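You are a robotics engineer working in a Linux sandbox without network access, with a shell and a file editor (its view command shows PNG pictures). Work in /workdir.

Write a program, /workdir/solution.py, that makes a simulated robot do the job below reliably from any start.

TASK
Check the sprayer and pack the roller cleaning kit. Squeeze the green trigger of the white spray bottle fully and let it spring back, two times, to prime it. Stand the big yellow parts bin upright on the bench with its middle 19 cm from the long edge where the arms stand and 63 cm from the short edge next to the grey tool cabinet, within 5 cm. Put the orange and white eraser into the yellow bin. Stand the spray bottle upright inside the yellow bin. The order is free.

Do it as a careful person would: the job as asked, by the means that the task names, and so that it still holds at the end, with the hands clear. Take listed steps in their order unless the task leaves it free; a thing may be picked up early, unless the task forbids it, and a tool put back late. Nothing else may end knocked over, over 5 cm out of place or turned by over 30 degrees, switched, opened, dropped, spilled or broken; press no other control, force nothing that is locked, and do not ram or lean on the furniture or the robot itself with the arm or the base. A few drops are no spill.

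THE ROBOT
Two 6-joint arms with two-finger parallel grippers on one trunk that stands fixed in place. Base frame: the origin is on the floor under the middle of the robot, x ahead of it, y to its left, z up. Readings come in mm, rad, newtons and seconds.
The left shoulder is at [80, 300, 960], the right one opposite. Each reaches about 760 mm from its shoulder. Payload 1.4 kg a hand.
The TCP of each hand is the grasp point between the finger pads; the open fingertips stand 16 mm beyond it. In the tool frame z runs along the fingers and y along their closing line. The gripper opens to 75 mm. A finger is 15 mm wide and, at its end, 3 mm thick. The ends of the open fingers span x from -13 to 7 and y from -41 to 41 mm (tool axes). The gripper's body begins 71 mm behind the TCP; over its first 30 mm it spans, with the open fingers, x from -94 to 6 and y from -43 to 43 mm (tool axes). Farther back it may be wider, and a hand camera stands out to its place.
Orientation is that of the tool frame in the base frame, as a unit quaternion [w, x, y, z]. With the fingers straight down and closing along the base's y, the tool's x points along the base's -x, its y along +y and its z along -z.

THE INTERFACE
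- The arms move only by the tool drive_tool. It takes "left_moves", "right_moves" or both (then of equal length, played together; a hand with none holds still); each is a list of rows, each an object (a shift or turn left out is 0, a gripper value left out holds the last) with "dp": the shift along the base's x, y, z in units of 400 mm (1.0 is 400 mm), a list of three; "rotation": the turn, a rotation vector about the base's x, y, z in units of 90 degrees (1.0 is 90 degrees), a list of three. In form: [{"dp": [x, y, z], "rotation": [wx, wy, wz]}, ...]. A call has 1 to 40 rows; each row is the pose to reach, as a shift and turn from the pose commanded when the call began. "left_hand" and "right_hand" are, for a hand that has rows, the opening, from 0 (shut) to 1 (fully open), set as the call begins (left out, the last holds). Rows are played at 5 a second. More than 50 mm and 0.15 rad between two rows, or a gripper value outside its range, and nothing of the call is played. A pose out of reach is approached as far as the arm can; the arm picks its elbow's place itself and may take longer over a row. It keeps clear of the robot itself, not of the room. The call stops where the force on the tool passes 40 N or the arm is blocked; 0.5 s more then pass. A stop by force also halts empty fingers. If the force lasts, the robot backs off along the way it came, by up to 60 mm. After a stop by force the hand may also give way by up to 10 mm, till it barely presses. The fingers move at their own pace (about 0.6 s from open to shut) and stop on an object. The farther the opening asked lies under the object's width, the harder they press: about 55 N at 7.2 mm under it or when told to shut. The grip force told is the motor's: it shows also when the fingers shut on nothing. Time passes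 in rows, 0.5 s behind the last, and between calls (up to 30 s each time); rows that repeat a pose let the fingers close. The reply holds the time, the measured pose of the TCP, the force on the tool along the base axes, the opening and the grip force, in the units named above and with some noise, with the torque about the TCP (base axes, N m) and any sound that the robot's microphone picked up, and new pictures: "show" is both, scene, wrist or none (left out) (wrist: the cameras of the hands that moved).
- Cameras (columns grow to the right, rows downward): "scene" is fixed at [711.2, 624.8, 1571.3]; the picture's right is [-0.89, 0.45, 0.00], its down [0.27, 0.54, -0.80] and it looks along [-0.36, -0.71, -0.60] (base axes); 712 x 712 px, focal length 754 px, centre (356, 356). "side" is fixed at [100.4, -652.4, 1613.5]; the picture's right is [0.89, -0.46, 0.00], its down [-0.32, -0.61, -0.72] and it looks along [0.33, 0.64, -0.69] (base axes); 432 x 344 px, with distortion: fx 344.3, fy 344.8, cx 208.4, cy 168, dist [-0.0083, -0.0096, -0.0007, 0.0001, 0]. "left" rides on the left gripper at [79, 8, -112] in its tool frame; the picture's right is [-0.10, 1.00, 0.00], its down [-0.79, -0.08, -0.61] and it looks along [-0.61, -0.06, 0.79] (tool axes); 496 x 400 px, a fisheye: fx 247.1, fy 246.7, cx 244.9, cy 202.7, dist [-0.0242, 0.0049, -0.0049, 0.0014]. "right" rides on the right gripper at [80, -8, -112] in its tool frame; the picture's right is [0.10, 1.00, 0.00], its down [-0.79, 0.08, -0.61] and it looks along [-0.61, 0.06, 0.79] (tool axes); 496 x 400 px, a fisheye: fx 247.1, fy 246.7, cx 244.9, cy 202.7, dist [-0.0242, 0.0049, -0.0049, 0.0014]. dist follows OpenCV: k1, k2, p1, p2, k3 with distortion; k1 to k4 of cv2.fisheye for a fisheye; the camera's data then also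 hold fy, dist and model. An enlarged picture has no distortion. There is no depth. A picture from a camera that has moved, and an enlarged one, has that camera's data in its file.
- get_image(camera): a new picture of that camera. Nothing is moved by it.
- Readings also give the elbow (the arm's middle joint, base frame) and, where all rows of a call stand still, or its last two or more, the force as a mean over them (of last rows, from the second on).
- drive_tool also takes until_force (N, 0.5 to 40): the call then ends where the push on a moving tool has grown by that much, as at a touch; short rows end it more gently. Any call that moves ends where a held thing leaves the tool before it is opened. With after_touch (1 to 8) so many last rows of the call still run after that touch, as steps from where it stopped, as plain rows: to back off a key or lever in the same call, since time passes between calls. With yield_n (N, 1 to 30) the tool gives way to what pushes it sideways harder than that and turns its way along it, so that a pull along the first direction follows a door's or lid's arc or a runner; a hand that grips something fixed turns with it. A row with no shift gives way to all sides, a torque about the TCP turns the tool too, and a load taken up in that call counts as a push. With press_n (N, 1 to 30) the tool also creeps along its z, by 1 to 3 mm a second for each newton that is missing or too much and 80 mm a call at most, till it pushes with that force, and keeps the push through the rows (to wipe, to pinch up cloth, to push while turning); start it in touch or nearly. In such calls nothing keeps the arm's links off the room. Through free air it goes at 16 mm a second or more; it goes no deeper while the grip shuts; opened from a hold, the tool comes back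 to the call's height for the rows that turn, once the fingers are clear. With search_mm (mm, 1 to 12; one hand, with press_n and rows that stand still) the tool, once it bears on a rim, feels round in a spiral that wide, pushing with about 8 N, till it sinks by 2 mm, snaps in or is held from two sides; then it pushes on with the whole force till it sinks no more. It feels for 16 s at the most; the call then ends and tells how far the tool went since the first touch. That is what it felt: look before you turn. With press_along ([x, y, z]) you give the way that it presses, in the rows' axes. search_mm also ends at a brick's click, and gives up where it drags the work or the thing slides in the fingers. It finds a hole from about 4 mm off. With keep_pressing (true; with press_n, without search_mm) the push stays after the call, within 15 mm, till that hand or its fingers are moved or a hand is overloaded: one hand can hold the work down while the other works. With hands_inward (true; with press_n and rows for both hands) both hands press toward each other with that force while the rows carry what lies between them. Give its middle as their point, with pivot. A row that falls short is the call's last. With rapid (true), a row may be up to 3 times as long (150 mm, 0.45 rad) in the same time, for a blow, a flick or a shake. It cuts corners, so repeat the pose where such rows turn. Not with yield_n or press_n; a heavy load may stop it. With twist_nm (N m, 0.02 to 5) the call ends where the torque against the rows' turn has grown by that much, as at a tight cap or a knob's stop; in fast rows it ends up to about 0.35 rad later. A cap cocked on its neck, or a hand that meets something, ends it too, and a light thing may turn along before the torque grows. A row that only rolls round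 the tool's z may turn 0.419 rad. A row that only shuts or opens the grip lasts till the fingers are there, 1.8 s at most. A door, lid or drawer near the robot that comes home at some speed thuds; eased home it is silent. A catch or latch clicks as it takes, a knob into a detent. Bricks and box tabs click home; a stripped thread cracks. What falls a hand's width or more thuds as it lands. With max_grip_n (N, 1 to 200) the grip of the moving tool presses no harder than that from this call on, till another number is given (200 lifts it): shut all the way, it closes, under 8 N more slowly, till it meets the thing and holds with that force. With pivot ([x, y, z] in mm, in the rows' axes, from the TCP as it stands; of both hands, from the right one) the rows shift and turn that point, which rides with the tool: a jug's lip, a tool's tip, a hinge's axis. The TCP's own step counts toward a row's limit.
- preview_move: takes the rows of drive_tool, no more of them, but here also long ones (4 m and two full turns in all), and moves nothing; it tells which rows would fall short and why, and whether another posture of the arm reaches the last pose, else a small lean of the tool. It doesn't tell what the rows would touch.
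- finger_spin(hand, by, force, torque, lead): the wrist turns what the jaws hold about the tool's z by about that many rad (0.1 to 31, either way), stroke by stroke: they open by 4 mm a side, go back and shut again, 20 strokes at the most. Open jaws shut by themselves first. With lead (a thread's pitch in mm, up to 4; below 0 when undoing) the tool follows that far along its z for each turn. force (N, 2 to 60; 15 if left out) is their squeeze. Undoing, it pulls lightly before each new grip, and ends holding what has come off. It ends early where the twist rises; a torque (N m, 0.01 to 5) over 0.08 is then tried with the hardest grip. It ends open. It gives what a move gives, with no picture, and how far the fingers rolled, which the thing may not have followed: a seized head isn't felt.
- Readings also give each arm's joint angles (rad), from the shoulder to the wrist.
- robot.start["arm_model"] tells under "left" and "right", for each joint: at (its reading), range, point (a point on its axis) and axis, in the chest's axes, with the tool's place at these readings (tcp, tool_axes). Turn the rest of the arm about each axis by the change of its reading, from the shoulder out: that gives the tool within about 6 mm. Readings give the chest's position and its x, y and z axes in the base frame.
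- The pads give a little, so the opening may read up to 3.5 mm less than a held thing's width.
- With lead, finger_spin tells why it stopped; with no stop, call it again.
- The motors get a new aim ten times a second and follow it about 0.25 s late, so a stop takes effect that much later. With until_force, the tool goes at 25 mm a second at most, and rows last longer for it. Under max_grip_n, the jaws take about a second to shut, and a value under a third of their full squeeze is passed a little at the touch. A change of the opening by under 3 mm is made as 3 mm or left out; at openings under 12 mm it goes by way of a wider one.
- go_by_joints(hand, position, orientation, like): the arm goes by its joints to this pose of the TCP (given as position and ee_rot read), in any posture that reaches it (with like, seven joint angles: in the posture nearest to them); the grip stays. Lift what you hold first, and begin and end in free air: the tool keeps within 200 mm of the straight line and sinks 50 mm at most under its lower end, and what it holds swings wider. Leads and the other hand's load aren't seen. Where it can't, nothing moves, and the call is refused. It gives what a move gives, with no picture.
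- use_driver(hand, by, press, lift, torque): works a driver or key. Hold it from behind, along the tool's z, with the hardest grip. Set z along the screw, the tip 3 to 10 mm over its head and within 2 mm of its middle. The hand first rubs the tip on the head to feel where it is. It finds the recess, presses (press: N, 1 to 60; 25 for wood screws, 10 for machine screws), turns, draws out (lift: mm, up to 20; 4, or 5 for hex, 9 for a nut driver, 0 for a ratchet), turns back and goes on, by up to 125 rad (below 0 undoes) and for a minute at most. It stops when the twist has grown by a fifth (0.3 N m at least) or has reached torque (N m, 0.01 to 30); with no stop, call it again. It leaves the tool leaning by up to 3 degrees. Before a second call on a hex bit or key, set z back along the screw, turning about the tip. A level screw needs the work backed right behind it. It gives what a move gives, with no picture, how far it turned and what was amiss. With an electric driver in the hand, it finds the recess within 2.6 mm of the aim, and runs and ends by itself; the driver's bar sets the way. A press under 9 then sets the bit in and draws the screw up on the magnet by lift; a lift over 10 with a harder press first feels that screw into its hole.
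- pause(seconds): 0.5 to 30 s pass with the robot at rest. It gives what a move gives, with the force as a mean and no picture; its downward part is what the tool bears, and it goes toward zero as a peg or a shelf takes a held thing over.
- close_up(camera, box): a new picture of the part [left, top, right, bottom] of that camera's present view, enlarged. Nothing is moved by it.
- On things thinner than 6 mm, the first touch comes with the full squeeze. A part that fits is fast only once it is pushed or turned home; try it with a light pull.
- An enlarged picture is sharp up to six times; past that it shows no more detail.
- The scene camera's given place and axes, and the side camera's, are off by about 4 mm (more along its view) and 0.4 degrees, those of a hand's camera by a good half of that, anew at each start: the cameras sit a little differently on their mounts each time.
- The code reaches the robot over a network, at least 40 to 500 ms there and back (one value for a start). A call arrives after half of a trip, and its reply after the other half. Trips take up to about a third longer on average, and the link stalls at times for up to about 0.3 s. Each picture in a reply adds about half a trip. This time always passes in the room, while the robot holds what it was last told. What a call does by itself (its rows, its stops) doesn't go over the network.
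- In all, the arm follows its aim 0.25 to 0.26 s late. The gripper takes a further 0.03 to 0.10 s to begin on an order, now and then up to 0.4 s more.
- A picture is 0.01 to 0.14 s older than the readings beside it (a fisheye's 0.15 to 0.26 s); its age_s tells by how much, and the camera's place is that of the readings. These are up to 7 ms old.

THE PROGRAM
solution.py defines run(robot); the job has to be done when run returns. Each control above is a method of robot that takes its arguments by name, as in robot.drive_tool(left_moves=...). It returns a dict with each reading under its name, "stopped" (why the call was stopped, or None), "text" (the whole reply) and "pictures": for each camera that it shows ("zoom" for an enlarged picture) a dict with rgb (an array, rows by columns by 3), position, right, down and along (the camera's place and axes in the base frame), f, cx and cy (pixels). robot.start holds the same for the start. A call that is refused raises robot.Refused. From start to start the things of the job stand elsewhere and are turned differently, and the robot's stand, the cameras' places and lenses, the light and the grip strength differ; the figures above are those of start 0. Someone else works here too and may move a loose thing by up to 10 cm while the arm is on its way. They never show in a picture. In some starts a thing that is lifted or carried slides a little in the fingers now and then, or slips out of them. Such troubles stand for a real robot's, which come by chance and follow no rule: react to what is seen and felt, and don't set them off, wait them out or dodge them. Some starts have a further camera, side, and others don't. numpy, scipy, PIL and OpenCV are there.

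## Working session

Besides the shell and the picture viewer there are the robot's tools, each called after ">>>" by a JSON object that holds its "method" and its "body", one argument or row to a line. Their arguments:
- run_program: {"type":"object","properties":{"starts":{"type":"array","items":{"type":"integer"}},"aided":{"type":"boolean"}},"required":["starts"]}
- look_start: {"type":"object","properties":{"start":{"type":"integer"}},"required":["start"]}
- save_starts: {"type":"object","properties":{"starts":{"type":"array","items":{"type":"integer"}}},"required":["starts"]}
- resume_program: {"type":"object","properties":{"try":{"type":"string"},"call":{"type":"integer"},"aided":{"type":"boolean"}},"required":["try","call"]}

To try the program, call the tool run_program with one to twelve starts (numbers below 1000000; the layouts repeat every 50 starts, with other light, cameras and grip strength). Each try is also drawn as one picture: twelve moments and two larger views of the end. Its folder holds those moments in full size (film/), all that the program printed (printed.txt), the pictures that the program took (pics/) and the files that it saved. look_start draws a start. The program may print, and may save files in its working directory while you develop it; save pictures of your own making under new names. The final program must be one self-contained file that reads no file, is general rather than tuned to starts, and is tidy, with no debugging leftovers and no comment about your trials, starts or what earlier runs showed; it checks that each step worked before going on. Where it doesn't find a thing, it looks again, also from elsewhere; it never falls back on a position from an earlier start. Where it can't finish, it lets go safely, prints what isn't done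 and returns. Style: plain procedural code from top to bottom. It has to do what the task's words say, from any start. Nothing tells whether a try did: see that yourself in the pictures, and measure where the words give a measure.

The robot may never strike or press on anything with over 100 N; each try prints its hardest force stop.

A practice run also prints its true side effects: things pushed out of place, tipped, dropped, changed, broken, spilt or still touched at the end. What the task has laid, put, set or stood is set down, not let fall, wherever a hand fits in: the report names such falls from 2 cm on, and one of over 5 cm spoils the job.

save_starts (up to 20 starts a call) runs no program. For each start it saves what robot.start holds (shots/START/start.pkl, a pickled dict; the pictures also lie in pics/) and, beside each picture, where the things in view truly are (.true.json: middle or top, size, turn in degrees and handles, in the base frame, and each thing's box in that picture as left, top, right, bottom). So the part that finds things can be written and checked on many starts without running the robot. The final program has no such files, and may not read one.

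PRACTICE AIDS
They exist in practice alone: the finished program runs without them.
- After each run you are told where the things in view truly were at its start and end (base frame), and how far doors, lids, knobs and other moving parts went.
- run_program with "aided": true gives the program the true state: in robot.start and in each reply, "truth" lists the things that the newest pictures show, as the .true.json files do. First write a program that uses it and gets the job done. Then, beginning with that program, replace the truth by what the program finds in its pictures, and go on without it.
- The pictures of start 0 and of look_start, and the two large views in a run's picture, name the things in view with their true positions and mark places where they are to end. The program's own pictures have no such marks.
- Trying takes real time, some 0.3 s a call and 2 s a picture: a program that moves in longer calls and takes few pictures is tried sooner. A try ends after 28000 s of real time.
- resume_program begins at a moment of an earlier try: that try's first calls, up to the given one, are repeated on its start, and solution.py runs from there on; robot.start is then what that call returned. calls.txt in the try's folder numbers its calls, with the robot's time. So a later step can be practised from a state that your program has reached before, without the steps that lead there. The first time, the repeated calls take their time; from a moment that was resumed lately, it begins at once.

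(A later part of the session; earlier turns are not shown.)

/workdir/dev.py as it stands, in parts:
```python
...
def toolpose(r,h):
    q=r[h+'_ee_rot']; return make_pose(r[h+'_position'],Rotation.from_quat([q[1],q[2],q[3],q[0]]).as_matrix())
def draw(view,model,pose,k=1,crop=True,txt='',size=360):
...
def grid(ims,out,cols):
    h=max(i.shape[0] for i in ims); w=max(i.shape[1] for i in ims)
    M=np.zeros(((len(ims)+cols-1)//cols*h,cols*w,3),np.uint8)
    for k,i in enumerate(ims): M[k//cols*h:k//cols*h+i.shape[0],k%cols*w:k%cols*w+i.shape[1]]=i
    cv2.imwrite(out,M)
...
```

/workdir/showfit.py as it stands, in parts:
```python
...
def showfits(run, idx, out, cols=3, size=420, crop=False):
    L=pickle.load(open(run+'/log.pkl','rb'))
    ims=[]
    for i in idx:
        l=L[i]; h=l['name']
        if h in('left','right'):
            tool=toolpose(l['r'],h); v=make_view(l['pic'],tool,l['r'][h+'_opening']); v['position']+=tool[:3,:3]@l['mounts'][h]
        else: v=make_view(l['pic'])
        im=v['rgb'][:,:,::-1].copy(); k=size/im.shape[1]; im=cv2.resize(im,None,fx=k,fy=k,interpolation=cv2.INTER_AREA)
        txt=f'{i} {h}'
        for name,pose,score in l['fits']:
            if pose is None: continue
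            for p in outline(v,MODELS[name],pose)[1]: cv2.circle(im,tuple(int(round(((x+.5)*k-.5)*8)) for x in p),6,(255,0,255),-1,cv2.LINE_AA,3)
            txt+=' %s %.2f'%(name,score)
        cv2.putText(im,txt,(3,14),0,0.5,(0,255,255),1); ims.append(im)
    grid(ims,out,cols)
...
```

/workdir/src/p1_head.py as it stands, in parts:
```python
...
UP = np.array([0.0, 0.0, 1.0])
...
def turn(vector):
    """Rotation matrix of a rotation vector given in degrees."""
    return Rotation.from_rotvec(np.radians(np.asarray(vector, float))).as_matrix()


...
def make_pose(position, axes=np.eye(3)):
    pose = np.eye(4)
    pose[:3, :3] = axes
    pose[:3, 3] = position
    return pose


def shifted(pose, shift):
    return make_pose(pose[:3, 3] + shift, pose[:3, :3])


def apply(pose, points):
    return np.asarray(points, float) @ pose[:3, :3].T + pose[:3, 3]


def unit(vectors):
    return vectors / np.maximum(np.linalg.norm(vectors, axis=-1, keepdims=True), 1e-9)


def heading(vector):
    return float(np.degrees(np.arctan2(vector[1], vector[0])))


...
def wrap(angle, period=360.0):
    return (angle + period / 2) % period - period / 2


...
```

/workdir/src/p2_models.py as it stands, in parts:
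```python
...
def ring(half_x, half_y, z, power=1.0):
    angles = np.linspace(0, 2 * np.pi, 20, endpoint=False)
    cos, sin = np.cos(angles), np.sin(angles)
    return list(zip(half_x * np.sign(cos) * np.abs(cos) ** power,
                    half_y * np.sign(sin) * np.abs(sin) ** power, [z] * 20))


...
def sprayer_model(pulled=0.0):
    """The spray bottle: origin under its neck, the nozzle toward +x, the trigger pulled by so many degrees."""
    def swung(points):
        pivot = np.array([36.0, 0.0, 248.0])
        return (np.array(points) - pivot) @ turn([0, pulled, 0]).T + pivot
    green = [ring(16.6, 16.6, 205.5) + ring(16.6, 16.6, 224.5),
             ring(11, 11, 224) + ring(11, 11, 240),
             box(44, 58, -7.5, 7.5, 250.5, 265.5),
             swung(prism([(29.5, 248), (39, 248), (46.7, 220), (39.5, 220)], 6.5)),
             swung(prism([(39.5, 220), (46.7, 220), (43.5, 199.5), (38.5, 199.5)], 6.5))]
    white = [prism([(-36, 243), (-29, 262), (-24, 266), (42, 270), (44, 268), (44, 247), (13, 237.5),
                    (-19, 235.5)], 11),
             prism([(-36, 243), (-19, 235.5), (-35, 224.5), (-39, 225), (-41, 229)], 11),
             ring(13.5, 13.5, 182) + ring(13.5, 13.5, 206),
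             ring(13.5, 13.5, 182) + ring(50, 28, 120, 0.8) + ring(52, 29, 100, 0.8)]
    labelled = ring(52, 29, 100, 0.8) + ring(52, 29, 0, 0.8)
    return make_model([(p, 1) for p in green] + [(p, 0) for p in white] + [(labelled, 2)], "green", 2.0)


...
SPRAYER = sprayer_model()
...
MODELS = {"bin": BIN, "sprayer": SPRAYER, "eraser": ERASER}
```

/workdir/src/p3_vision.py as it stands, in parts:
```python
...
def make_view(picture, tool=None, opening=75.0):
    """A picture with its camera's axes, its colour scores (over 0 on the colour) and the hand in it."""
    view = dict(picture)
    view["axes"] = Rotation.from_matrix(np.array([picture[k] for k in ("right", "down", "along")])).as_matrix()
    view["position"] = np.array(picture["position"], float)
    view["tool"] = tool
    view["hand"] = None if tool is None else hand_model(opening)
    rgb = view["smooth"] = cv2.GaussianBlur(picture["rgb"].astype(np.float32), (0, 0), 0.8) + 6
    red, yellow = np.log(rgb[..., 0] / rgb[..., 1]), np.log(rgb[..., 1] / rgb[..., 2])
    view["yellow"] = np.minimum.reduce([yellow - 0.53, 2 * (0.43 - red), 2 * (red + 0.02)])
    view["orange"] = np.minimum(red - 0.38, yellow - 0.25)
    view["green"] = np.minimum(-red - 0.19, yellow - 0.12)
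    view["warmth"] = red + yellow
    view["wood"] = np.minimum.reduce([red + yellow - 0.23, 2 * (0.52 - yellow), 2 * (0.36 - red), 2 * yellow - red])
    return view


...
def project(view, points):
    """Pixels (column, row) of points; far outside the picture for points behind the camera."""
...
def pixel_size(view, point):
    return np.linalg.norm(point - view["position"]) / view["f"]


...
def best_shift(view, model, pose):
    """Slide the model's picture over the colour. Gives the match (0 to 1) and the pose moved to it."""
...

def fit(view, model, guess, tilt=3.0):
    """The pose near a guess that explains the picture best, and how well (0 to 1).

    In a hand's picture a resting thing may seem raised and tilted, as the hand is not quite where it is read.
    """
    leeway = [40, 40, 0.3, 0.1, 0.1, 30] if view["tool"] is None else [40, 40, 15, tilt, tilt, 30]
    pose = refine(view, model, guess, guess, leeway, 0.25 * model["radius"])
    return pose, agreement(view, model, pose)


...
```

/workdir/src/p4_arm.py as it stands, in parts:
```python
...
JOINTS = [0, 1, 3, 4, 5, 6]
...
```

```bash
cd /workdir && sed -n '9,200p' runs/006_start0/dbg.txt | cut -c1-175 | sed 's/sprayer //; s/TRUE/T/'
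```

```text
ease [-1.0, 30.128795940166928, -1.0, -1.0]
    t19.1 l [ 452.2  235.6 1065. ] err [ 1.7 -0.1  6. ] F [1.0, -0.6, 0.7] op 75.0 0.0 
    t20.7 l [ 452.2  235.7 1064.9] err None F [0.5, 0.2, 1.2] op 50.0 0.1 
  #7 left [549.1 257.  875.6] yaw 112.5 lean [-2.3  2.3] score 0.77 T [555.0, 260.0, 995.0] yaw -75.0 tilt 0 foot [860.0, 1130.0]
  home_in 100 off [ -9.6 -18.5  -5.7] [-8.2 -1.2 -2.6]
    t22.7 l [ 447.7  217.2 1066.9] err [-3.5  0.8 -7.7] F [-2.5, 2.2, -1.0] op 50.0 0.0 
  #8 left [552.  257.7 873.4] yaw 121.9 lean [-3.   2.2] score 0.77 T [555.0, 260.0, 995.0] yaw -75.0 tilt 0 foot [860.0, 1130.0]
  home_in 100 off [ -4.8 -20.1   7.4] [-9.5 -1.5 -1.3]
    t24.9 l [ 462.1  201.8 1074.2] err [0.  0.3 1.8] F [-3.1, 4.3, -0.3] op 50.0 0.1 
  #9 left [551.7 257.6 873.3] yaw 106.7 lean [-2.   3.4] score 0.75 T [555.0, 260.0, 995.0] yaw -75.0 tilt 0 foot [860.0, 1130.0]
  home_in 100 off [-0.  27.8  3.3] [15.4  1.7 -0.1]
    t27.3 l [ 452.9  223.9 1073.5] err [ 2.7 -3.2  1.2] F [2.1, -2.1, 0.8] op 50.0 0.0 
  #10 left [550.4 258.8 876.6] yaw 106.4 lean [-1.8  3. ] score 0.73 T [555.0, 260.0, 995.0] yaw -75.0 tilt 0 foot [860.0, 1130.0]
  home_in 40 off [-1.1  5.4 57.5] [0.4 0.5 0.5]
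    t29.7 l [ 503.1  248.2 1076.1] err [-3.2  2.4  0.5] F [-3.9, 0.7, -1.0] op 50.0 0.0 
    t30.7 l [ 506.2  246.4 1075.3] err [-0.1  0.6 -0.3] F [-3.4, 1.9, -2.0] op 50.0 0.1 
  #11 left [549.4 258.4 875.6] yaw 106.0 lean [-1.8  2.8] score 0.73 T [555.0, 260.0, 995.0] yaw -75.0 tilt 0 foot [860.0, 1130.0]
  home_in 40 off [ 0.7 -0.4 -1.2] [ 0.5 -0.1 -0. ]
    t33.1 l [ 543.6  255.4 1073.2] err [-0.  -1.3 -1.4] F [-3.1, -0.6, -1.5] op 50.0 0.0 
  #12 left [567.8 270.1 886.5] yaw 108.4 lean [-1.7  2. ] score 0.36 T [555.0, 260.0, 995.0] yaw -75.0 tilt 0 foot [860.0, 1130.0]
    t35.5 l [ 544.   255.6 1073.7] err None F [-4.1, 1.4, 0.5] op 32.3 55.1 
  #13 left [554.5 259.7 875.8] yaw 113.3 lean [-2.   2.6] score 0.46 T [556.0, 260.0, 995.0] yaw -75.0 tilt 0 foot [860.0, 1130.0]
    t37.7 l [ 545.2  254.  1076.6] err [  1.2  -1.6 -32.1] F [1.0, 0.0, -6.2] op 32.3 54.9 
    t39.5 l [ 544.6  253.3 1079.1] err [  0.6  -2.3 -29.6] F [2.0, -1.0, -8.2] op 32.3 55.0 
    t41.4 l [ 543.9  257.  1081.2] err [ -0.1   1.4 -27.5] F [-0.5, 0.9, -11.7] op 32.3 54.9 
    t43.2 l [ 548.8  255.8 1102.5] err [ 4.8  0.2 -6.2] F [-0.8, -0.3, -10.7] op 32.3 54.9 
    t44.6 l [ 547.2  255.4 1112.5] err [ 3.2 -0.2  3.8] F [2.4, -0.5, -8.5] op 32.3 55.1 
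    t45.6 l [ 544.2  256.  1115.8] err [0.2 0.4 7.1] F [5.2, -1.5, -6.3] op 32.3 55.3 
     foot [896.0, 1169.0] 5
    t49.4 l [ 468.   454.6 1151.8] err [-6.4  2.  43.1] F [-2.7, -4.3, -7.9] op 32.3 55.0 
    t51.4 l [ 474.7  455.6 1105.7] err [ 0.3  3.  -3. ] F [1.4, 3.0, -9.1] op 32.2 55.1 
    t52.9 l [ 474.   453.1 1106.5] err [-0.4  0.5 -2.2] F [1.3, 1.9, -7.9] op 32.2 55.5 
  #15 left [487.6 448.3 909.1] yaw 59.5 lean [0.9 1.8] score 0.48 T [485.0, 447.0, 1028.0] yaw -123.0 tilt 6 foot [888.0, 1169.0]
     foot [888.0, 1169.0] 6
    t54.3 l [ 473.2  452.  1103.1] err [-0.8 -1.1  1.6] F [2.8, 3.6, -7.3] op 32.2 55.2 
     foot [884.0, 1166.0] 7
    t55.5 l [ 473.1  451.4 1100.5] err [-0.1 -0.6  2.4] F [2.1, 2.0, -6.1] op 32.2 54.6 
     foot [882.0, 1163.0] 6
    t56.5 l [ 471.9  450.8 1096.7] err [-1.2 -0.6  1.2] F [1.5, 2.6, -5.6] op 32.2 55.3 
     foot [878.0, 1159.0] 6
    t57.7 l [ 471.   450.2 1093.9] err [-0.9 -0.6  2.2] F [0.6, 0.3, -5.8] op 32.2 54.9 
     foot [876.0, 1157.0] 6
    t58.7 l [ 470.5  449.3 1091.7] err [-0.5 -0.9  2.8] F [0.8, 1.0, -6.2] op 32.2 55.0 
     foot [874.0, 1154.0] 6
    t59.9 l [ 469.9  448.4 1085.6] err [-0.6 -0.9 -1.1] F [-0.9, -0.5, -5.3] op 32.2 55.3 
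     foot [868.0, 1148.0] 6
    t60.9 l [ 469.9  448.5 1082.1] err [0.  0.1 1.5] F [-0.4, 0.4, -4.8] op 32.2 55.1 
     foot [865.0, 1144.0] 6
    t62.1 l [ 470.4  448.9 1077.3] err [0.5 0.4 0.2] F [-0.1, 0.9, -5.6] op 32.2 54.9 
     foot [860.0, 1140.0] 6
    t63.1 l [ 470.2  448.9 1074.9] err [-0.2  0.   2.6] F [0.0, 0.0, -4.4] op 32.2 55.3 
     foot [858.0, 1137.0] 5
    t64.3 l [ 469.7  448.9 1074. ] err [-0.5  0.   4.1] F [-0.9, -0.7, -4.5] op 32.2 55.3 
     foot [858.0, 1136.0] 4
    t65.3 l [ 470.2  448.8 1073.2] err [ 0.5 -0.1  4.2] F [-0.6, -0.5, -2.7] op 32.2 54.7 
     foot [859.0, 1134.0] 3
    t67.1 l [ 475.7  454.  1080.6] err [  1.3   1.4 -28.1] F [-0.2, 0.6, -10.7] op 32.2 54.9 
    t68.7 l [ 478.4  455.9 1106. ] err [ 4.   3.3 -2.7] F [0.2, 0.7, -10.2] op 32.2 55.3 
    t69.7 l [ 474.9  452.  1113.4] err [ 0.5 -0.6  4.7] F [1.6, 0.5, -9.8] op 32.2 55.0 
    t70.7 l [ 474.2  452.  1113.1] err [-0.2 -0.6  4.4] F [2.6, 2.9, -8.1] op 32.2 54.6 
    t71.7 l [ 473.3  452.4 1111.3] err [-1.1 -0.2  2.6] F [3.2, 1.5, -6.5] op 32.2 54.7 
    t75.0 l [ 469.1  448.2 1072. ] err [-5.3 -4.4 13.3] F [-0.9, -0.4, 0.3] op 32.2 55.1 stopped in row 13 (left hand): the force on the tool changed by as much as was asked; 
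     foot [859.0, 1135.0] 4
    t77.4 l [ 467.9  447.2 1069.5] err None F [0.4, 0.6, 1.0] op 49.8 0.1 
  #23 left [483.9 432.4 877.5] yaw 69.3 lean [-0.7 -0. ] score 0.43 T [480.0, 438.0, 996.0] yaw -122.0 tilt 2 foot [859.0, 1132.0]
    t80.2 l [ 381.5  493.1 1073.3] err [4.  3.1 3.8] F [2.9, 5.4, -0.4] op 50.3 0.1 
ease [-1.0, 4.268209423394556]
    t81.2 l [ 383.   499.8 1068.2] err [-1.6 -4.7 -1.3] F [-1.1, -3.5, -0.6] op 50.3 0.0 
    t82.8 l [ 382.2  501.2 1068.4] err None F [0.8, -2.1, -1.7] op 75.0 0.0 
  #24 left [469.6 436.7 870.4] yaw 58.4 lean [-0.1 -2.4] score 0.80 T [476.0, 437.0, 995.0] yaw -123.0 tilt 0 foot [860.0, 1130.0]
  home_in 100 off [-1.   5.5  2.9] [6.  1.5 2.1]
  home_in 40 off [-0.6 -0.8 62.5] [6.  1.5 2.1]
    t85.2 l [ 435.3  473.1 1071.4] err [-3.  -0.4  2. ] F [-2.7, -2.3, -0.4] op 75.0 0.1 
  #25 left [468.3 436.  869.2] yaw 56.4 lean [-0.9 -2.4] score 0.77 T [476.0, 437.0, 995.0] yaw -123.0 tilt 0 foot [860.0, 1130.0]
  home_in 40 off [3.2 2.1 2.1] [ 1.9 -0.6  0.3]
    t86.6 l [ 439.4  475.4 1065.6] err [ 1.1  1.5 -2.6] F [-2.1, -2.6, -0.4] op 75.0 0.2 
  #26 left [467.8 435.9 868.5] yaw 56.1 lean [-1.1 -2.3] score 0.75 T [476.0, 437.0, 995.0] yaw -123.0 tilt 0 foot [860.0, 1130.0]
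  home_in 40 off [-2.  -1.9 -0.4] [ 0.3 -0.7  0.3]
    t89.0 l [ 469.8  451.3 1070.5] err [-1.4 -0.4  3. ] F [-4.8, -1.7, 1.1] op 75.0 0.0 
    t90.0 l [ 471.2  452.1 1066.5] err [-0.   0.4 -1. ] F [-2.8, -1.4, 0.7] op 75.0 0.0 
trigger [np.float64(0.58), np.float64(0.55), np.float64(0.46), np.float64(0.43), np.float64(0.38)] -0.0
    t92.9 l [ 471.3  449.2 1065.5] err None F [-1.5, 0.8, 0.2] op 51.7 55.2  heard: click
trigger [np.float64(0.62), np.float64(0.6), np.float64(0.59), np.float64(0.58), np.float64(0.48)] 20.0
    t96.0 l [ 472.7  451.3 1067.7] err None F [-0.8, 0.0, 1.2] op 74.8 0.1 
trigger [np.float64(0.55), np.float64(0.49), np.float64(0.45), np.float64(0.4), np.float64(0.33)] -0.0
    t98.9 l [ 471.7  450.6 1066.8] err None F [-1.4, -0.7, -0.4] op 51.9 54.9  heard: click
trigger [np.float64(0.61), np.float64(0.61), np.float64(0.62), np.float64(0.61), np.float64(0.51)] 20.0
    t101.8 l [ 473.4  452.  1067.3] err None F [0.2, 0.9, 0.1] op 75.0 0.1 
trigger [np.float64(0.52), np.float64(0.46), np.float64(0.42), np.float64(0.37), np.float64(0.25)] -0.0
    t104.8 l [ 410.9  501.4 1067.8] err [20.3 -6.7 -0.2] F [3.4, 3.7, 0.5] op 75.0 0.1 
  #34 scene [474.3 442.  860. ] yaw -124.6 lean [ 0. -0.] score 0.46 T [479.0, 440.0, 995.0] yaw -121.0 tilt 0 foot [860.0, 1130.0]
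  #35 side none T [479.0, 440.0, 995.0] yaw -121.0 tilt 0 foot [860.0, 1130.0]
    t113.0 l [ 282.2  236.8 1098.8] err [-4.7 -2.3 -1.2] F [0.3, 1.2, 1.7] op 75.0 0.1 
  #37 left [477.  438.5 875.3] yaw 57.0 lean [-2.   2.4] score 0.88 T [479.0, 440.0, 995.0] yaw -121.0 tilt 0 foot [860.0, 1130.0]
```

```bash
cd /workdir && cat > t6.py <<'E'
import sys
from dev import *
L=pickle.load(open(sys.argv[1]+'/log.pkl','rb'))
ims=[]
size=int(sys.argv[3])
for i in map(int,sys.argv[4:]):
    l=L[i]; h=l['name']
    if h in('left','right'):
        tool=toolpose(l['r'],h); v=make_view(l['pic'],tool,l['r'][h+'_opening']); v['position']+=tool[:3,:3]@l['mounts'][h]
    else: v=make_view(l['pic'])
    v2=dict(v); v2['rgb']=(255*(v['rgb']/255.)**0.6).astype(np.uint8)
    if l['fits'] and l['fits'][0][1] is not None:
        name,pose,sc=l['fits'][0]
        m=(v[MODELS[name]['colour']]>0).astype(np.uint8); e=m-cv2.erode(m,np.ones((2,2))); v2['rgb'][e>0]=(255,255,0)
        ims.append(draw(v2,MODELS[name],pose,size=size,txt='%d %s %.2f'%(i,h,sc)))
    else:
        im=cv2.resize(v2['rgb'][:,:,::-1],(size,size*v['rgb'].shape[0]//v['rgb'].shape[1])); cv2.putText(im,'%d %s'%(i,h),(3,14),0,0.5,(0,255,255),1); ims.append(im)
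grid(ims,'v/f.png',int(sys.argv[2]))
E
python3 t6.py runs/006_start0 4 430 8 11 12 13 26 27 28 34
```

```text
(no output)
```

View /workdir/v/f.png

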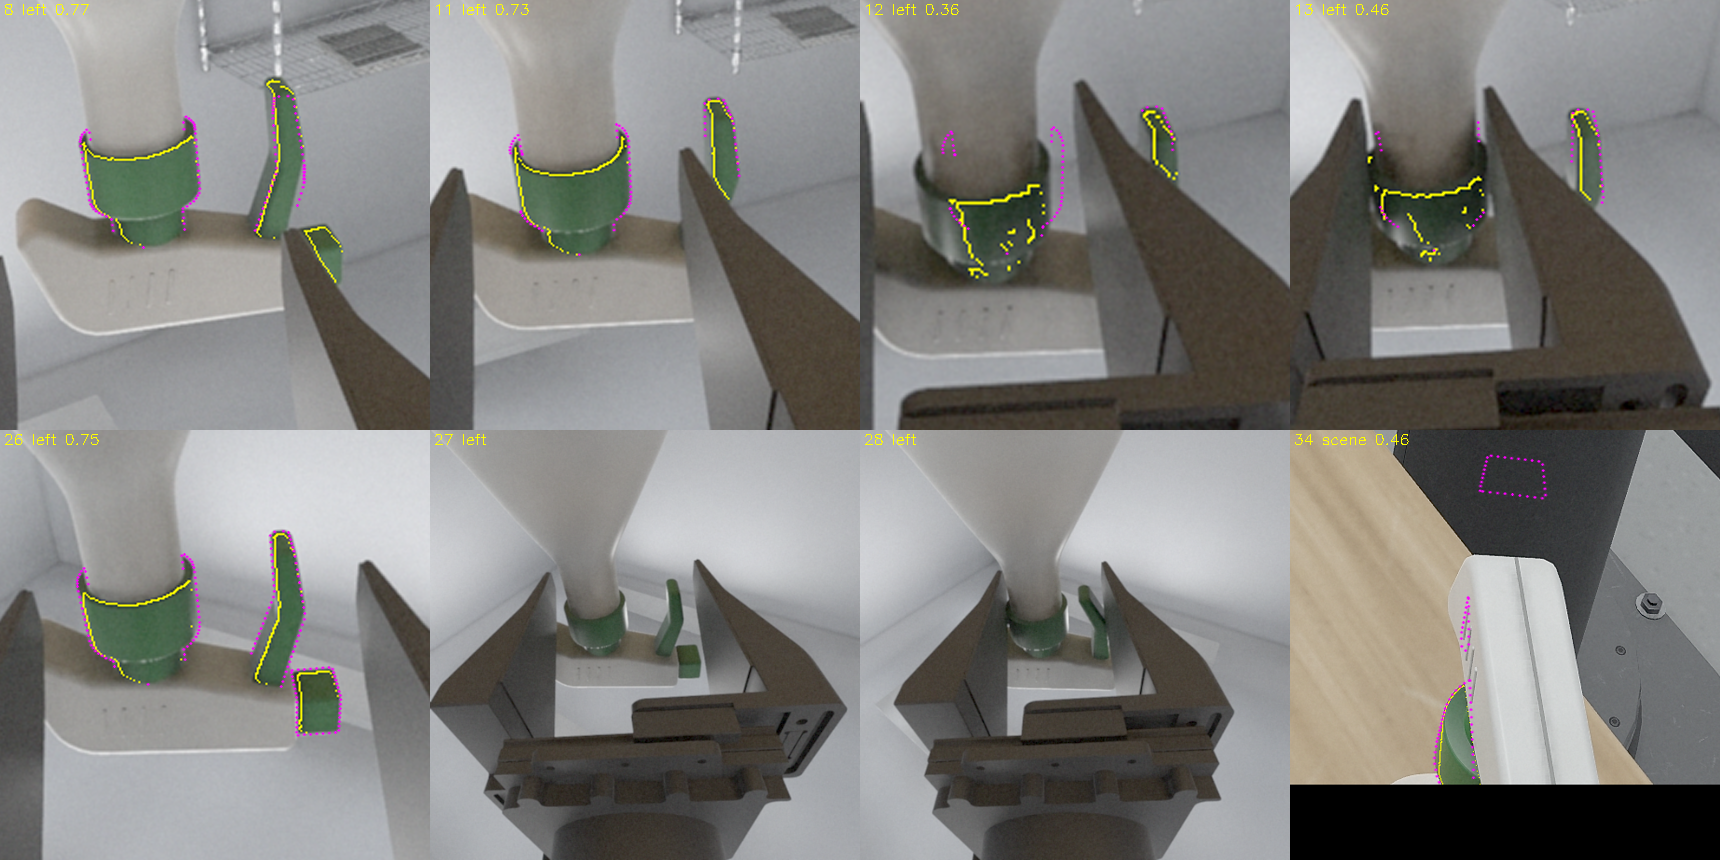

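```bash
cd /workdir && cat > t7.py <<'E'
from dev import *
ims=[]
for run,idx in (('runs/006_start0',(8,12,26)),('runs/006_start7',(8,9,24))):
  L=pickle.load(open(run+'/log.pkl','rb'))
  for i in idx:
    l=L[i]; v=make_view(l['pic']); name,pose,sc=l['fits'][0]
    m=apply(pose,SPRAYER['middle']); c=project(v,m); h=1.3*SPRAYER['radius']/pixel_size(v,m); size=280
    k=size/(2*h); A=np.array([[k,0,size/2-k*c[0]],[0,k,size/2-k*c[1]]])
    rgb=cv2.GaussianBlur(v['rgb'].astype(np.float32),(0,0),1.0)+6
    lg=np.log(rgb); wb=np.median((lg-lg[...,1:2]).reshape(-1,3)[rgb[...,1].ravel()>np.median(rgb[...,1])],0); lg-=wb; print(wb*100)
    a=lg[...,1]-lg[...,0]; b=lg[...,1]-lg[...,2]
    col=[cv2.warpAffine((255*(v['rgb'][:,:,::-1]/255.)**0.6).astype(np.uint8),A,(size,size))]
    for x in (a,a+0.5*b):
        col.append(cv2.applyColorMap(cv2.warpAffine(np.clip((x+0.2)/0.6*255,0,255).astype(np.uint8),A,(size,size)),cv2.COLORMAP_TURBO))
    ims.append(np.vstack(col))
bar=cv2.applyColorMap(np.repeat(np.linspace(255,0,840).astype(np.uint8)[:,None],40,1),cv2.COLORMAP_TURBO)
for x in np.arange(-0.2,0.41,0.1): cv2.putText(bar,'%.1f'%x,(0,int(836-(x+0.2)/0.6*825)),0,0.45,(255,255,255),1)
cv2.imwrite('v/f.png',np.hstack(ims+[bar]))
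E
python3 t7.py
```

```text
[-1.5  0.   2.6]
[-1.9  0.   3.2]
[-1.7  0.   2.9]
[-5.1  0.   6.2]
[-5.3  0.   6.3]
[-4.9  0.   5.8]
```

View /workdir/v/f.png

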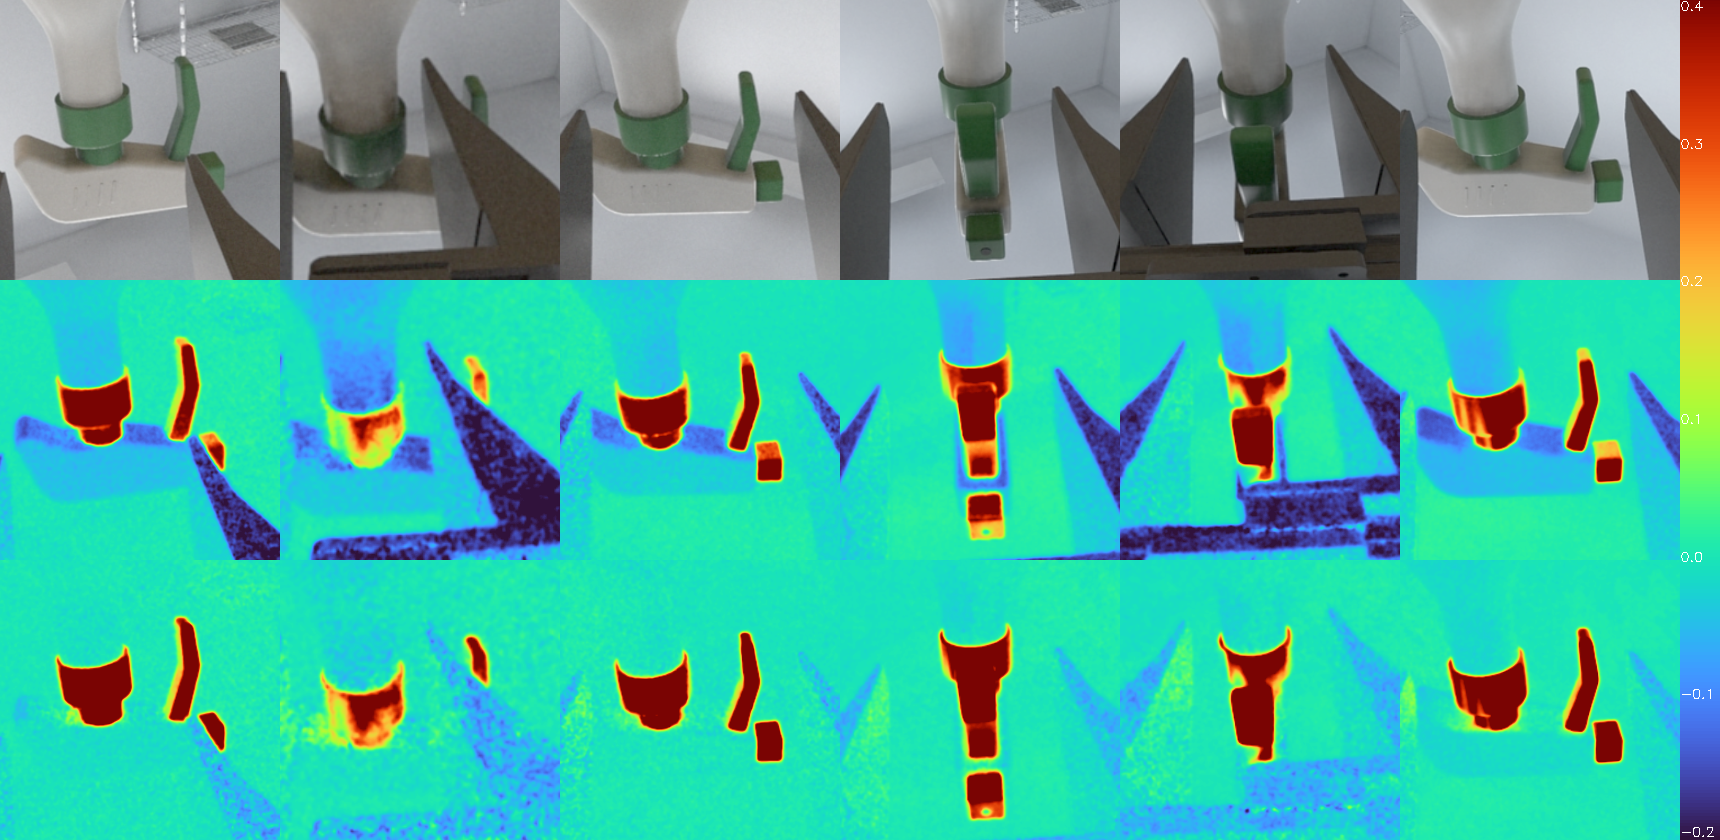

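```bash
cd /workdir && python3 - <<'E'
s=open('src/p3_vision.py').read()
s=s.replace('''np.minimum(-red - 0.19, yellow - 0.12)''','''np.minimum.reduce([0.5 * yellow - red - 0.15, -2 * red - 0.04, 2 * yellow - 0.06])''')
s=s.replace('''def fit(view, model, guess, tilt=3.0):''','''def fit(view, model, guess, tilt=3.0, spin=30.0):''')
s=s.replace('''[40, 40, 0.3, 0.1, 0.1, 30] if view["tool"] is None else [40, 40, 15, tilt, tilt, 30]''','''[40, 40, 0.3, 0.1, 0.1, spin] if view["tool"] is None else [40, 40, 15, tilt, tilt, spin]''')
open('src/p3_vision.py','w').write(s)
E
cat >> dev.py <<'E'
def logview(l):
    h=l['name']
    if h in('left','right'):
        tool=toolpose(l['r'],h); v=make_view(l['pic'],tool,l['r'][h+'_opening']); v['position']+=tool[:3,:3]@l['mounts'][h]
        return v
    return make_view(l['pic'])
def bottle_truth(T):
    b,t=T['cleaner spray'],T['cleaner spray trigger']
    y=unit(np.array(t['axis'],float)); d=np.array(t['pivot'])-b['centre']; d-=y*(d@y)
    a=unit(d); c=np.cross(y,a)
    for s in (1,-1):
        ang=np.arctan2(33,113); z=a*np.cos(ang)+s*c*np.sin(ang); x=a*np.sin(ang)-s*c*np.cos(ang)
        if s==1 or z[2]>best[2,2]: best=np.array([x,np.cross(z,x),z]).T
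    return make_pose(np.array(b['centre'])-best@[3,0,135],best)
E
cat > t8.py <<'E'
from dev import *
ims=[]
for run,idx in (('runs/006_start0',(7,8,11,12,13,24,26)),('runs/006_start7',(7,8,9,10,21,24))):
  L=pickle.load(open(run+'/log.pkl','rb'))
  for i in idx:
    l=L[i]; v=logview(l); name,pose,sc=l['fits'][0]
    tp=bottle_truth(l['truth']); g=shifted(tp,[0,0,12])
    g=best_shift(v,SPRAYER,g)[1] if i not in (12,13,9,10) else g
    out=[]
    for tl,sp in ((3,4),(10,30)):
        p,s=fit(v,SPRAYER,g,tl,sp); p,s=fit(v,SPRAYER,p,tl,sp) if tl>5 else (p,s)
        az=heading(v['tool'][:3,2]); ln=turn(UP*-az)@p[:3,2]*57.3
        out.append('d %s yaw %.1f pitch %.1f roll %.1f s %.2f'%(turn(UP*-az)@(apply(p,[0,0,215])-apply(tp,[0,0,215])),wrap(heading(p[:3,0])-heading(tp[:3,0])),ln[0],ln[1],s))
        if tl<5:
            v2=dict(v); v2['rgb']=(255*(v['rgb']/255.)**0.6).astype(np.uint8); im=draw(v2,SPRAYER,p,size=430,txt=str(i))
    print(run[-6:],i,' | '.join(out))
    if i in (7,11,12,26,8,24) and len(ims)<8: ims.append(im)
grid(ims,'v/f.png',4)
E
python3 t8.py; cat t3.py
```

```text
start0 7 d [-8.3  2.9 18.2] yaw -0.1 pitch -1.3 roll 2.5 s 0.82 | d [-8.9  2.9 18.3] yaw 1.8 pitch -11.1 roll 4.1 s 0.79
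start0 8 d [-5.7  3.3 16.1] yaw 0.2 pitch -1.7 roll 3.5 s 0.83 | d [-5.7  3.3 16.1] yaw -0.0 pitch -2.4 roll 3.7 s 0.83
start0 11 d [-6.8  3.7 15.8] yaw -0.0 pitch -0.4 roll 2.8 s 0.79 | d [-6.3  3.9 16.2] yaw 1.0 pitch -3.7 roll 3.2 s 0.78
start0 12 d [-5.5  4.5 15.5] yaw -1.0 pitch 0.0 roll 2.2 s 0.70 | d [-5.4  4.5 16.1] yaw -3.1 pitch 12.6 roll 2.3 s 0.58
start0 13 d [-7.3  4.1 14.9] yaw -0.1 pitch -0.1 roll 1.2 s 0.75 | d [-7.9  4.1 13.9] yaw 9.6 pitch 0.3 roll 6.3 s 0.75
start0 24 d [-6.2 -0.1  7.2] yaw -0.0 pitch 0.5 roll -2.6 s 0.88 | d [-6.3 -0.1  7.1] yaw -0.0 pitch 0.6 roll -2.6 s 0.88
start0 26 d [-6.5 -2.7  7.2] yaw -1.5 pitch 0.0 roll -2.6 s 0.84 | d [-6.6 -2.7  7.2] yaw -1.7 pitch -0.1 roll -2.7 s 0.84
start7 7 d [-1.9  2.  13.6] yaw 0.8 pitch 0.4 roll 5.3 s 0.92 | d [-2.   2.  13.5] yaw 0.9 pitch -0.0 roll 5.4 s 0.92
start7 8 d [-1.   3.4 13.3] yaw 0.4 pitch -1.4 roll 5.0 s 0.92 | d [-1.1  3.4 13.3] yaw 0.6 pitch -3.8 roll 5.1 s 0.90
start7 9 d [-2.1  3.4 12.5] yaw 1.1 pitch -0.3 roll 4.9 s 0.85 | d [-1.8  3.4 12.8] yaw 1.2 pitch -0.2 roll 5.4 s 0.86
start7 10 d [-9.4  3.2  4.7] yaw 0.3 pitch -0.2 roll 2.9 s 0.85 | d [-9.2  3.5  5.2] yaw 0.4 pitch -1.1 roll 4.4 s 0.83
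start7 21 d [-1.8  4.1  7.9] yaw -0.3 pitch -0.9 roll 4.7 s 0.89 | d [-1.7  4.1  7.9] yaw -0.2 pitch -1.0 roll 4.8 s 0.90
start7 24 d [-0.5  7.8  9.7] yaw -0.5 pitch -1.1 roll 4.4 s 0.87 | d [-0.3  7.8  9.8] yaw -0.4 pitch -1.2 roll 4.4 s 0.87
from dev import *
import time,sys
REST=[make_pose([0,0,860])]
ims=[]
for s in range(20):
    d=pickle.load(open(f'shots/{s}/start.pkl','rb')); T=shot_truth(s)
    out=f'{s:2d}'
    for nm,M in [('parts bin',BIN),('cleaner spray',SPRAYER),('eraser',ERASER)]:
        for c in ['scene','side']:
            v=make_view(d['pictures'][c]); t=time.time()
            P,sc=search(v,M,REST); P0=true_pose(T,nm)
            if P is None: out+=' |        none       '; continue
            out+=' | %4.0f %4.0f %4.0f %.2f'%(*(P-P0)[:2,3],wrap(heading(P[:3,0])-heading(P0[:3,0])),sc)
            if nm=='eraser' and c=='scene': ims.append(draw(v,M,P,txt=str(s),size=160))
    print(out,'%.1f'%(time.time()-t))
grid(ims,'v/a.png',10)
```

View /workdir/v/f.png

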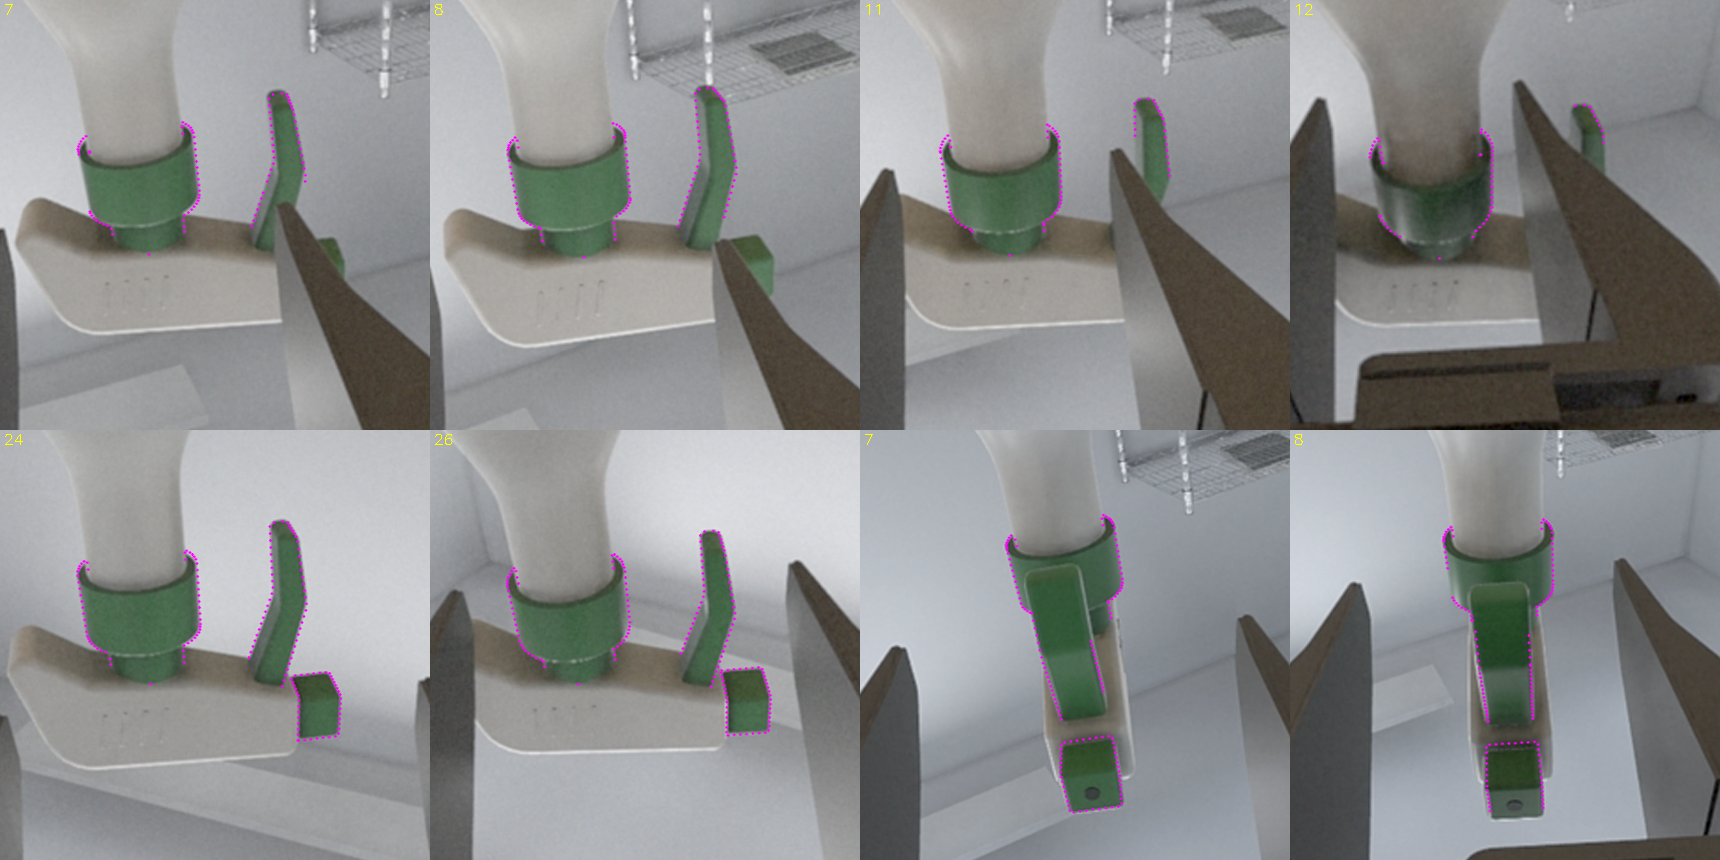

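```bash
cd /workdir && python3 - <<'E'
s=open('src/p2_models.py').read()
s=s.replace('''    green = [ring(16.6, 16.6, 205.5) + ring(16.6, 16.6, 224.5),
             ring(11, 11, 224) + ring(11, 11, 240),''','''    green = [ring(16.5, 16.5, 206) + ring(16.5, 16.5, 224.5),
             ring(13.7, 13.7, 205.8) + ring(13.7, 13.7, 207),
             ring(10.5, 10.5, 224) + ring(10.5, 10.5, 240),''')
open('src/p2_models.py','w').write(s)
E
python3 t8.py; cat > t9.py <<'E'
from dev import *
import sys
for run in sys.argv[1:]:
  L=pickle.load(open(run+'/log.pkl','rb'))
  for i,l in enumerate(L):
    T=l['truth']
    if 'cleaner spray trigger' not in T or T['cleaner spray']['tilt']<2: continue
    tp=bottle_truth(T); tool=toolpose(l['r'],'left'); rad=heading(tool[:3,3]-[80,300,0]); az=heading(tool[:3,2])
    print(run[-7:],i,'tilt',T['cleaner spray']['tilt'],'rad/tan',(turn(UP*-rad)@tp[:3,2])[:2]*57.3,'hand f/l',(turn(UP*-az)@tp[:3,2])[:2]*57.3,'az-rad %.0f'%(az-rad),'read pitch %.1f roll %.1f'%(-np.degrees(np.arcsin(tool[2,2])),np.degrees(np.arcsin(tool[2,1]))),'collar-tcp',turn(UP*-rad)@(apply(tp,[0,0,207])-tool[:3,3]),np.array(l['r']['left_joint angles'])[JOINTS]*57.3)
E
python3 t9.py runs/006_start0 runs/006_start7
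```

```text
start0 7 d [-8.7  2.8 17.9] yaw -0.2 pitch -0.9 roll 2.6 s 0.82 | d [-9.1  2.8 17.9] yaw 1.1 pitch -7.0 roll 3.9 s 0.79
start0 8 d [-6.2  3.3 15.8] yaw 0.2 pitch -1.8 roll 3.5 s 0.83 | d [-6.3  3.3 15.8] yaw 0.0 pitch -2.4 roll 3.7 s 0.84
start0 11 d [-6.4  3.9 16.2] yaw -0.2 pitch 0.0 roll 2.6 s 0.81 | d [-6.5  3.9 16.1] yaw 0.2 pitch -1.0 roll 3.0 s 0.80
start0 12 d [-6.   4.4 15.2] yaw -1.2 pitch 0.1 roll 2.0 s 0.71 | d [-6.1  4.4 15.6] yaw -2.3 pitch 5.3 roll 2.2 s 0.65
start0 13 d [-7.7  4.  14.7] yaw -0.5 pitch -0.0 roll 1.2 s 0.76 | d [-8.1  4.1 14. ] yaw 9.9 pitch -0.5 roll 6.6 s 0.73
start0 24 d [-6.9 -0.1  6.8] yaw -0.2 pitch 0.6 roll -2.7 s 0.88 | d [-6.9 -0.1  6.8] yaw -0.3 pitch 0.6 roll -2.8 s 0.88
start0 26 d [-7.  -2.8  6.8] yaw -1.5 pitch 0.0 roll -2.7 s 0.84 | d [-7.1 -2.7  6.8] yaw -1.6 pitch 0.0 roll -2.8 s 0.84
start7 7 d [-2.7  2.  12.9] yaw 0.7 pitch 0.7 roll 5.2 s 0.93 | d [-2.7  2.  12.9] yaw 0.8 pitch 0.3 roll 5.3 s 0.92
start7 8 d [-2.4  3.4 12.2] yaw 0.3 pitch -0.4 roll 5.0 s 0.94 | d [-2.3  3.4 12.3] yaw 0.6 pitch -1.5 roll 5.2 s 0.93
start7 9 d [-2.7  3.4 12. ] yaw 1.3 pitch -0.2 roll 4.1 s 0.85 | d [-2.9  3.4 11.8] yaw 1.0 pitch -0.4 roll 5.1 s 0.88
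start7 10 d [-10.2   3.1   4.1] yaw 0.1 pitch -0.4 roll 2.2 s 0.85 | d [-10.2   3.4   4. ] yaw 0.1 pitch -0.9 roll 4.2 s 0.84
start7 21 d [-2.2  4.1  7.7] yaw -0.5 pitch -0.8 roll 4.6 s 0.90 | d [-2.1  4.1  7.8] yaw -0.5 pitch -0.9 roll 4.7 s 0.90
start7 24 d [-0.7  7.7  9.5] yaw -0.4 pitch -1.0 roll 4.3 s 0.88 | d [-0.6  7.7  9.6] yaw -0.4 pitch -1.1 roll 4.4 s 0.88
_start0 14 tilt 5 rad/tan [-4.3 -1.7] hand f/l [-4.6  0. ] az-rad 22 read pitch -1.5 roll -3.6 collar-tcp [ 14.    1.9 -11. ] [ 15.4  -0.2 120.4 -32.  121.8   2.6]
_start0 15 tilt 6 rad/tan [5.2 2.3] hand f/l [1.9 5.4] az-rad -47 read pitch -0.5 roll -4.0 collar-tcp [12.2 -8.5 -6.6] [-40.6   3.2 118.2 -32.6  24.    5.2]
_start0 16 tilt 7 rad/tan [5.6 2.6] hand f/l [2.  5.9] az-rad -47 read pitch -0.3 roll -4.5 collar-tcp [11.6 -7.6 -6.2] [-40.6   3.1 118.8 -32.7  24.    5.2]
_start0 17 tilt 6 rad/tan [5.2 2.3] hand f/l [1.9 5.4] az-rad -46 read pitch -0.5 roll -4.0 collar-tcp [12.1 -9.2 -5.8] [-40.6   3.1 120.5 -34.9  24.1   5.1]
_start0 18 tilt 6 rad/tan [4.4 2.5] hand f/l [1.3 4.9] az-rad -46 read pitch -0.7 roll -3.6 collar-tcp [12.  -7.7 -5.7] [-40.5   3.2 122.1 -37.   24.1   5.1]
_start0 19 tilt 6 rad/tan [4.6 2.6] hand f/l [1.3 5.1] az-rad -46 read pitch -0.7 roll -3.5 collar-tcp [11.8 -7.6 -5.1] [-40.5   3.8 123.8 -39.4  24.2   5.2]
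_start0 20 tilt 5 rad/tan [4.4 2.4] hand f/l [1.3 4.9] az-rad -46 read pitch -0.9 roll -3.1 collar-tcp [12.  -8.4 -4.9] [-40.5   4.7 125.  -42.   24.2   5.2]
_start0 21 tilt 3 rad/tan [2.2 1.6] hand f/l [0.4 2.7] az-rad -46 read pitch -1.7 roll -1.4 collar-tcp [11.6 -9.1 -4.1] [-40.5   5.2 126.1 -45.6  24.    5.3]
_start0 22 tilt 4 rad/tan [3.  1.4] hand f/l [1.  3.1] az-rad -46 read pitch -1.0 roll -1.8 collar-tcp [11.5 -9.4 -2.9] [-40.6   4.7 125.8 -42.8  23.9   4.1]
_start0 23 tilt 2 rad/tan [1.3 0.2] hand f/l [0.7 1.1] az-rad -47 read pitch -0.6 roll -2.2 collar-tcp [  7.2 -14.4  -1.5] [-40.6   4.7 125.7 -41.9  23.4   3.5]
_start7 11 tilt 3 rad/tan [-2.6 -0.9] hand f/l [-2.7  0.5] az-rad 30 read pitch -1.8 roll -5.8 collar-tcp [  5.8  -0.2 -16.3] [ 19.4  -2.1 122.4 -32.7 133.4   4.1]
_start7 12 tilt 7 rad/tan [2.1 6.8] hand f/l [-3.4  6.2] az-rad -46 read pitch -1.4 roll -5.5 collar-tcp [  6.7  -0.3 -13.4] [-36.   13.  106.6 -32.7  26.8   8.4]
_start7 13 tilt 7 rad/tan [2.4 6.5] hand f/l [-3.   6.2] az-rad -46 read pitch -1.4 roll -5.7 collar-tcp [  6.3  -0.4 -13.7] [-36.   13.  106.9 -32.9  26.8   8.4]
_start7 14 tilt 7 rad/tan [2.  6.9] hand f/l [-3.6  6.2] az-rad -46 read pitch -1.4 roll -5.7 collar-tcp [  6.   -1.  -12.9] [-36.   13.  108.9 -34.9  26.7   8.4]
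_start7 15 tilt 7 rad/tan [1.9 6.2] hand f/l [-3.2  5.7] az-rad -46 read pitch -1.6 roll -5.2 collar-tcp [  6.6  -0.6 -13.1] [-36.   13.  110.5 -37.1  26.7   8.4]
_start7 16 tilt 7 rad/tan [0.9 6.4] hand f/l [-4.   5.1] az-rad -46 read pitch -2.0 roll -4.6 collar-tcp [  6.8  -1.2 -12.8] [-36.1  13.  112.1 -39.4  26.7   8.4]
_start7 17 tilt 7 rad/tan [1.  6.3] hand f/l [-3.8  5.1] az-rad -46 read pitch -1.9 roll -4.6 collar-tcp [  6.6  -0.6 -12.3] [-36.   13.7 113.5 -41.5  26.7   8.4]
_start7 18 tilt 6 rad/tan [-0.4  6.1] hand f/l [-4.6  4. ] az-rad -46 read pitch -2.6 roll -3.5 collar-tcp [  6.3  -1.1 -11.7] [-36.1  14.1 114.5 -44.5  26.6   8.8]
_start7 19 tilt 12 rad/tan [8.9 8.1] hand f/l [ 0.3 12. ] az-rad -46 read pitch 2.1 roll -11.8 collar-tcp [  5.5  -1.5 -11.4] [-36.1  14.2 108.4 -27.8  26.3   7.4]
_start7 20 tilt 8 rad/tan [6.  5.4] hand f/l [0.2 8. ] az-rad -47 read pitch -0.3 roll -7.4 collar-tcp [ -9.9 -12.4 -28.1] [-36.1  13.9 107.9 -32.4  26.2   7.9]
```

```bash
cd /workdir && sed -n '25,32p' runs/006_start0/calls.txt | cut -c1-400; python3 - <<'E'
import pickle
L=pickle.load(open('runs/006_start0/log.pkl','rb')); print(L[28]['r']['text']); print(L[28]['r'].keys())
st=pickle.load(open('shots/0/start.pkl','rb')); print(st['arm_model']['left'])
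E
```

```text
25 33.2 s close_up
26 35.5 s drive_tool
27 35.7 s close_up
28 37.7 s drive_tool
29 39.5 s drive_tool
30 41.4 s drive_tool
31 43.2 s drive_tool
32 44.6 s drive_tool
time_s: 92.9
left_position: [471.3, 449.2, 1065.5]
left_ee_rot: [0.673, 0.221, 0.675, -0.205]
left_contact_force: [-1.5, 0.8, 0.2]
left_mean force: [-1.45, -0.41, 0.19]
left_moment: [-0.07, 0.02, -0.02]
left_opening: 51.7
left_gripper_force: 55.2
left_joint angles: [-0.724, 0.169, 0.0, 2.079, -0.639, 0.236, -0.058]
left_elbow: [108.0, 343.0, 1219.9]
right_position: [294.0, -299.5, 1068.7]
right_ee_rot: [0.297, -0.003, 0.955, 0.002]
right_contact_force: [-0.6, -0.2, 0.1]
right_mean force: [0.23, -0.07, 0.12]
right_moment: [0.01, 0.0, 0.03]
right_opening: 75.0
right_gripper_force: 0.1
right_joint angles: [0.0, -0.469, 0.0, 1.89, 1.117, 1.567, -0.003]
right_elbow: [-39.0, -300.0, 1194.9]
left joints allow a turn about the tool's z of: [1.92, -2.094]
chest position: [-0.1, -0.1, 960.1]
chest axes: [[1.0, 0.0, 0.0], [0.0, 1.0, 0.0], [0.0, 0.0, 1.0]]
heard: click
dict_keys(['stopped', 'text', 'time_s', 'left_position', 'left_ee_rot', 'left_contact_force', 'left_mean force', 'left_moment', 'left_opening', 'left_gripper_force', 'left_joint angles', 'left_elbow', 'right_position', 'right_ee_rot', 'right_contact_force', 'right_mean force', 'right_moment', 'right_opening', 'right_gripper_force', 'right_joint angles', 'right_elbow', "left joints allow a turn about the tool's z of", 'chest position', 'chest axes', 'heard'])
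{'at': [0.00489, 0.13736, 0.0, 2.06525, 0.93113, 1.56434, -0.00401], 'range': [[-2.58309, 3.01942], [-1.53589, 2.05949], [0.0, 0.0], [0.03491, 3.05433], [-1.53589, 1.53589], [0.03491, 3.10669], [-2.05949, 2.05949]], 'point': [[60.0, 300.0, -40.9], [80.0, 299.9, 0.0], [80.0, 299.9, 0.0], [116.1, 299.7, 261.5], [349.3, 298.5, 165.3], [389.4, 298.4, 91.6], [350.2, 298.3, 56.0]], 'axis': [[0.0, 0.0, -1.0], [0.005, 1.0, 0.0], [0.0, 0.0, 0.0], [0.005, 1.0, 0.0], [0.005, 1.0, 0.0], [1.0, -0.005, 0.0081], [-0.008, 0.0065, 0.9999]], 'slides': [False, False, False, False, False, False, False], 'tcp': [307.2, 297.9, -75.4], 'tool_axes': [[-0.9999, 0.0089, -0.0081], [0.009, 0.9999, -0.0064], [0.008, -0.0065, -0.9999]]}
```

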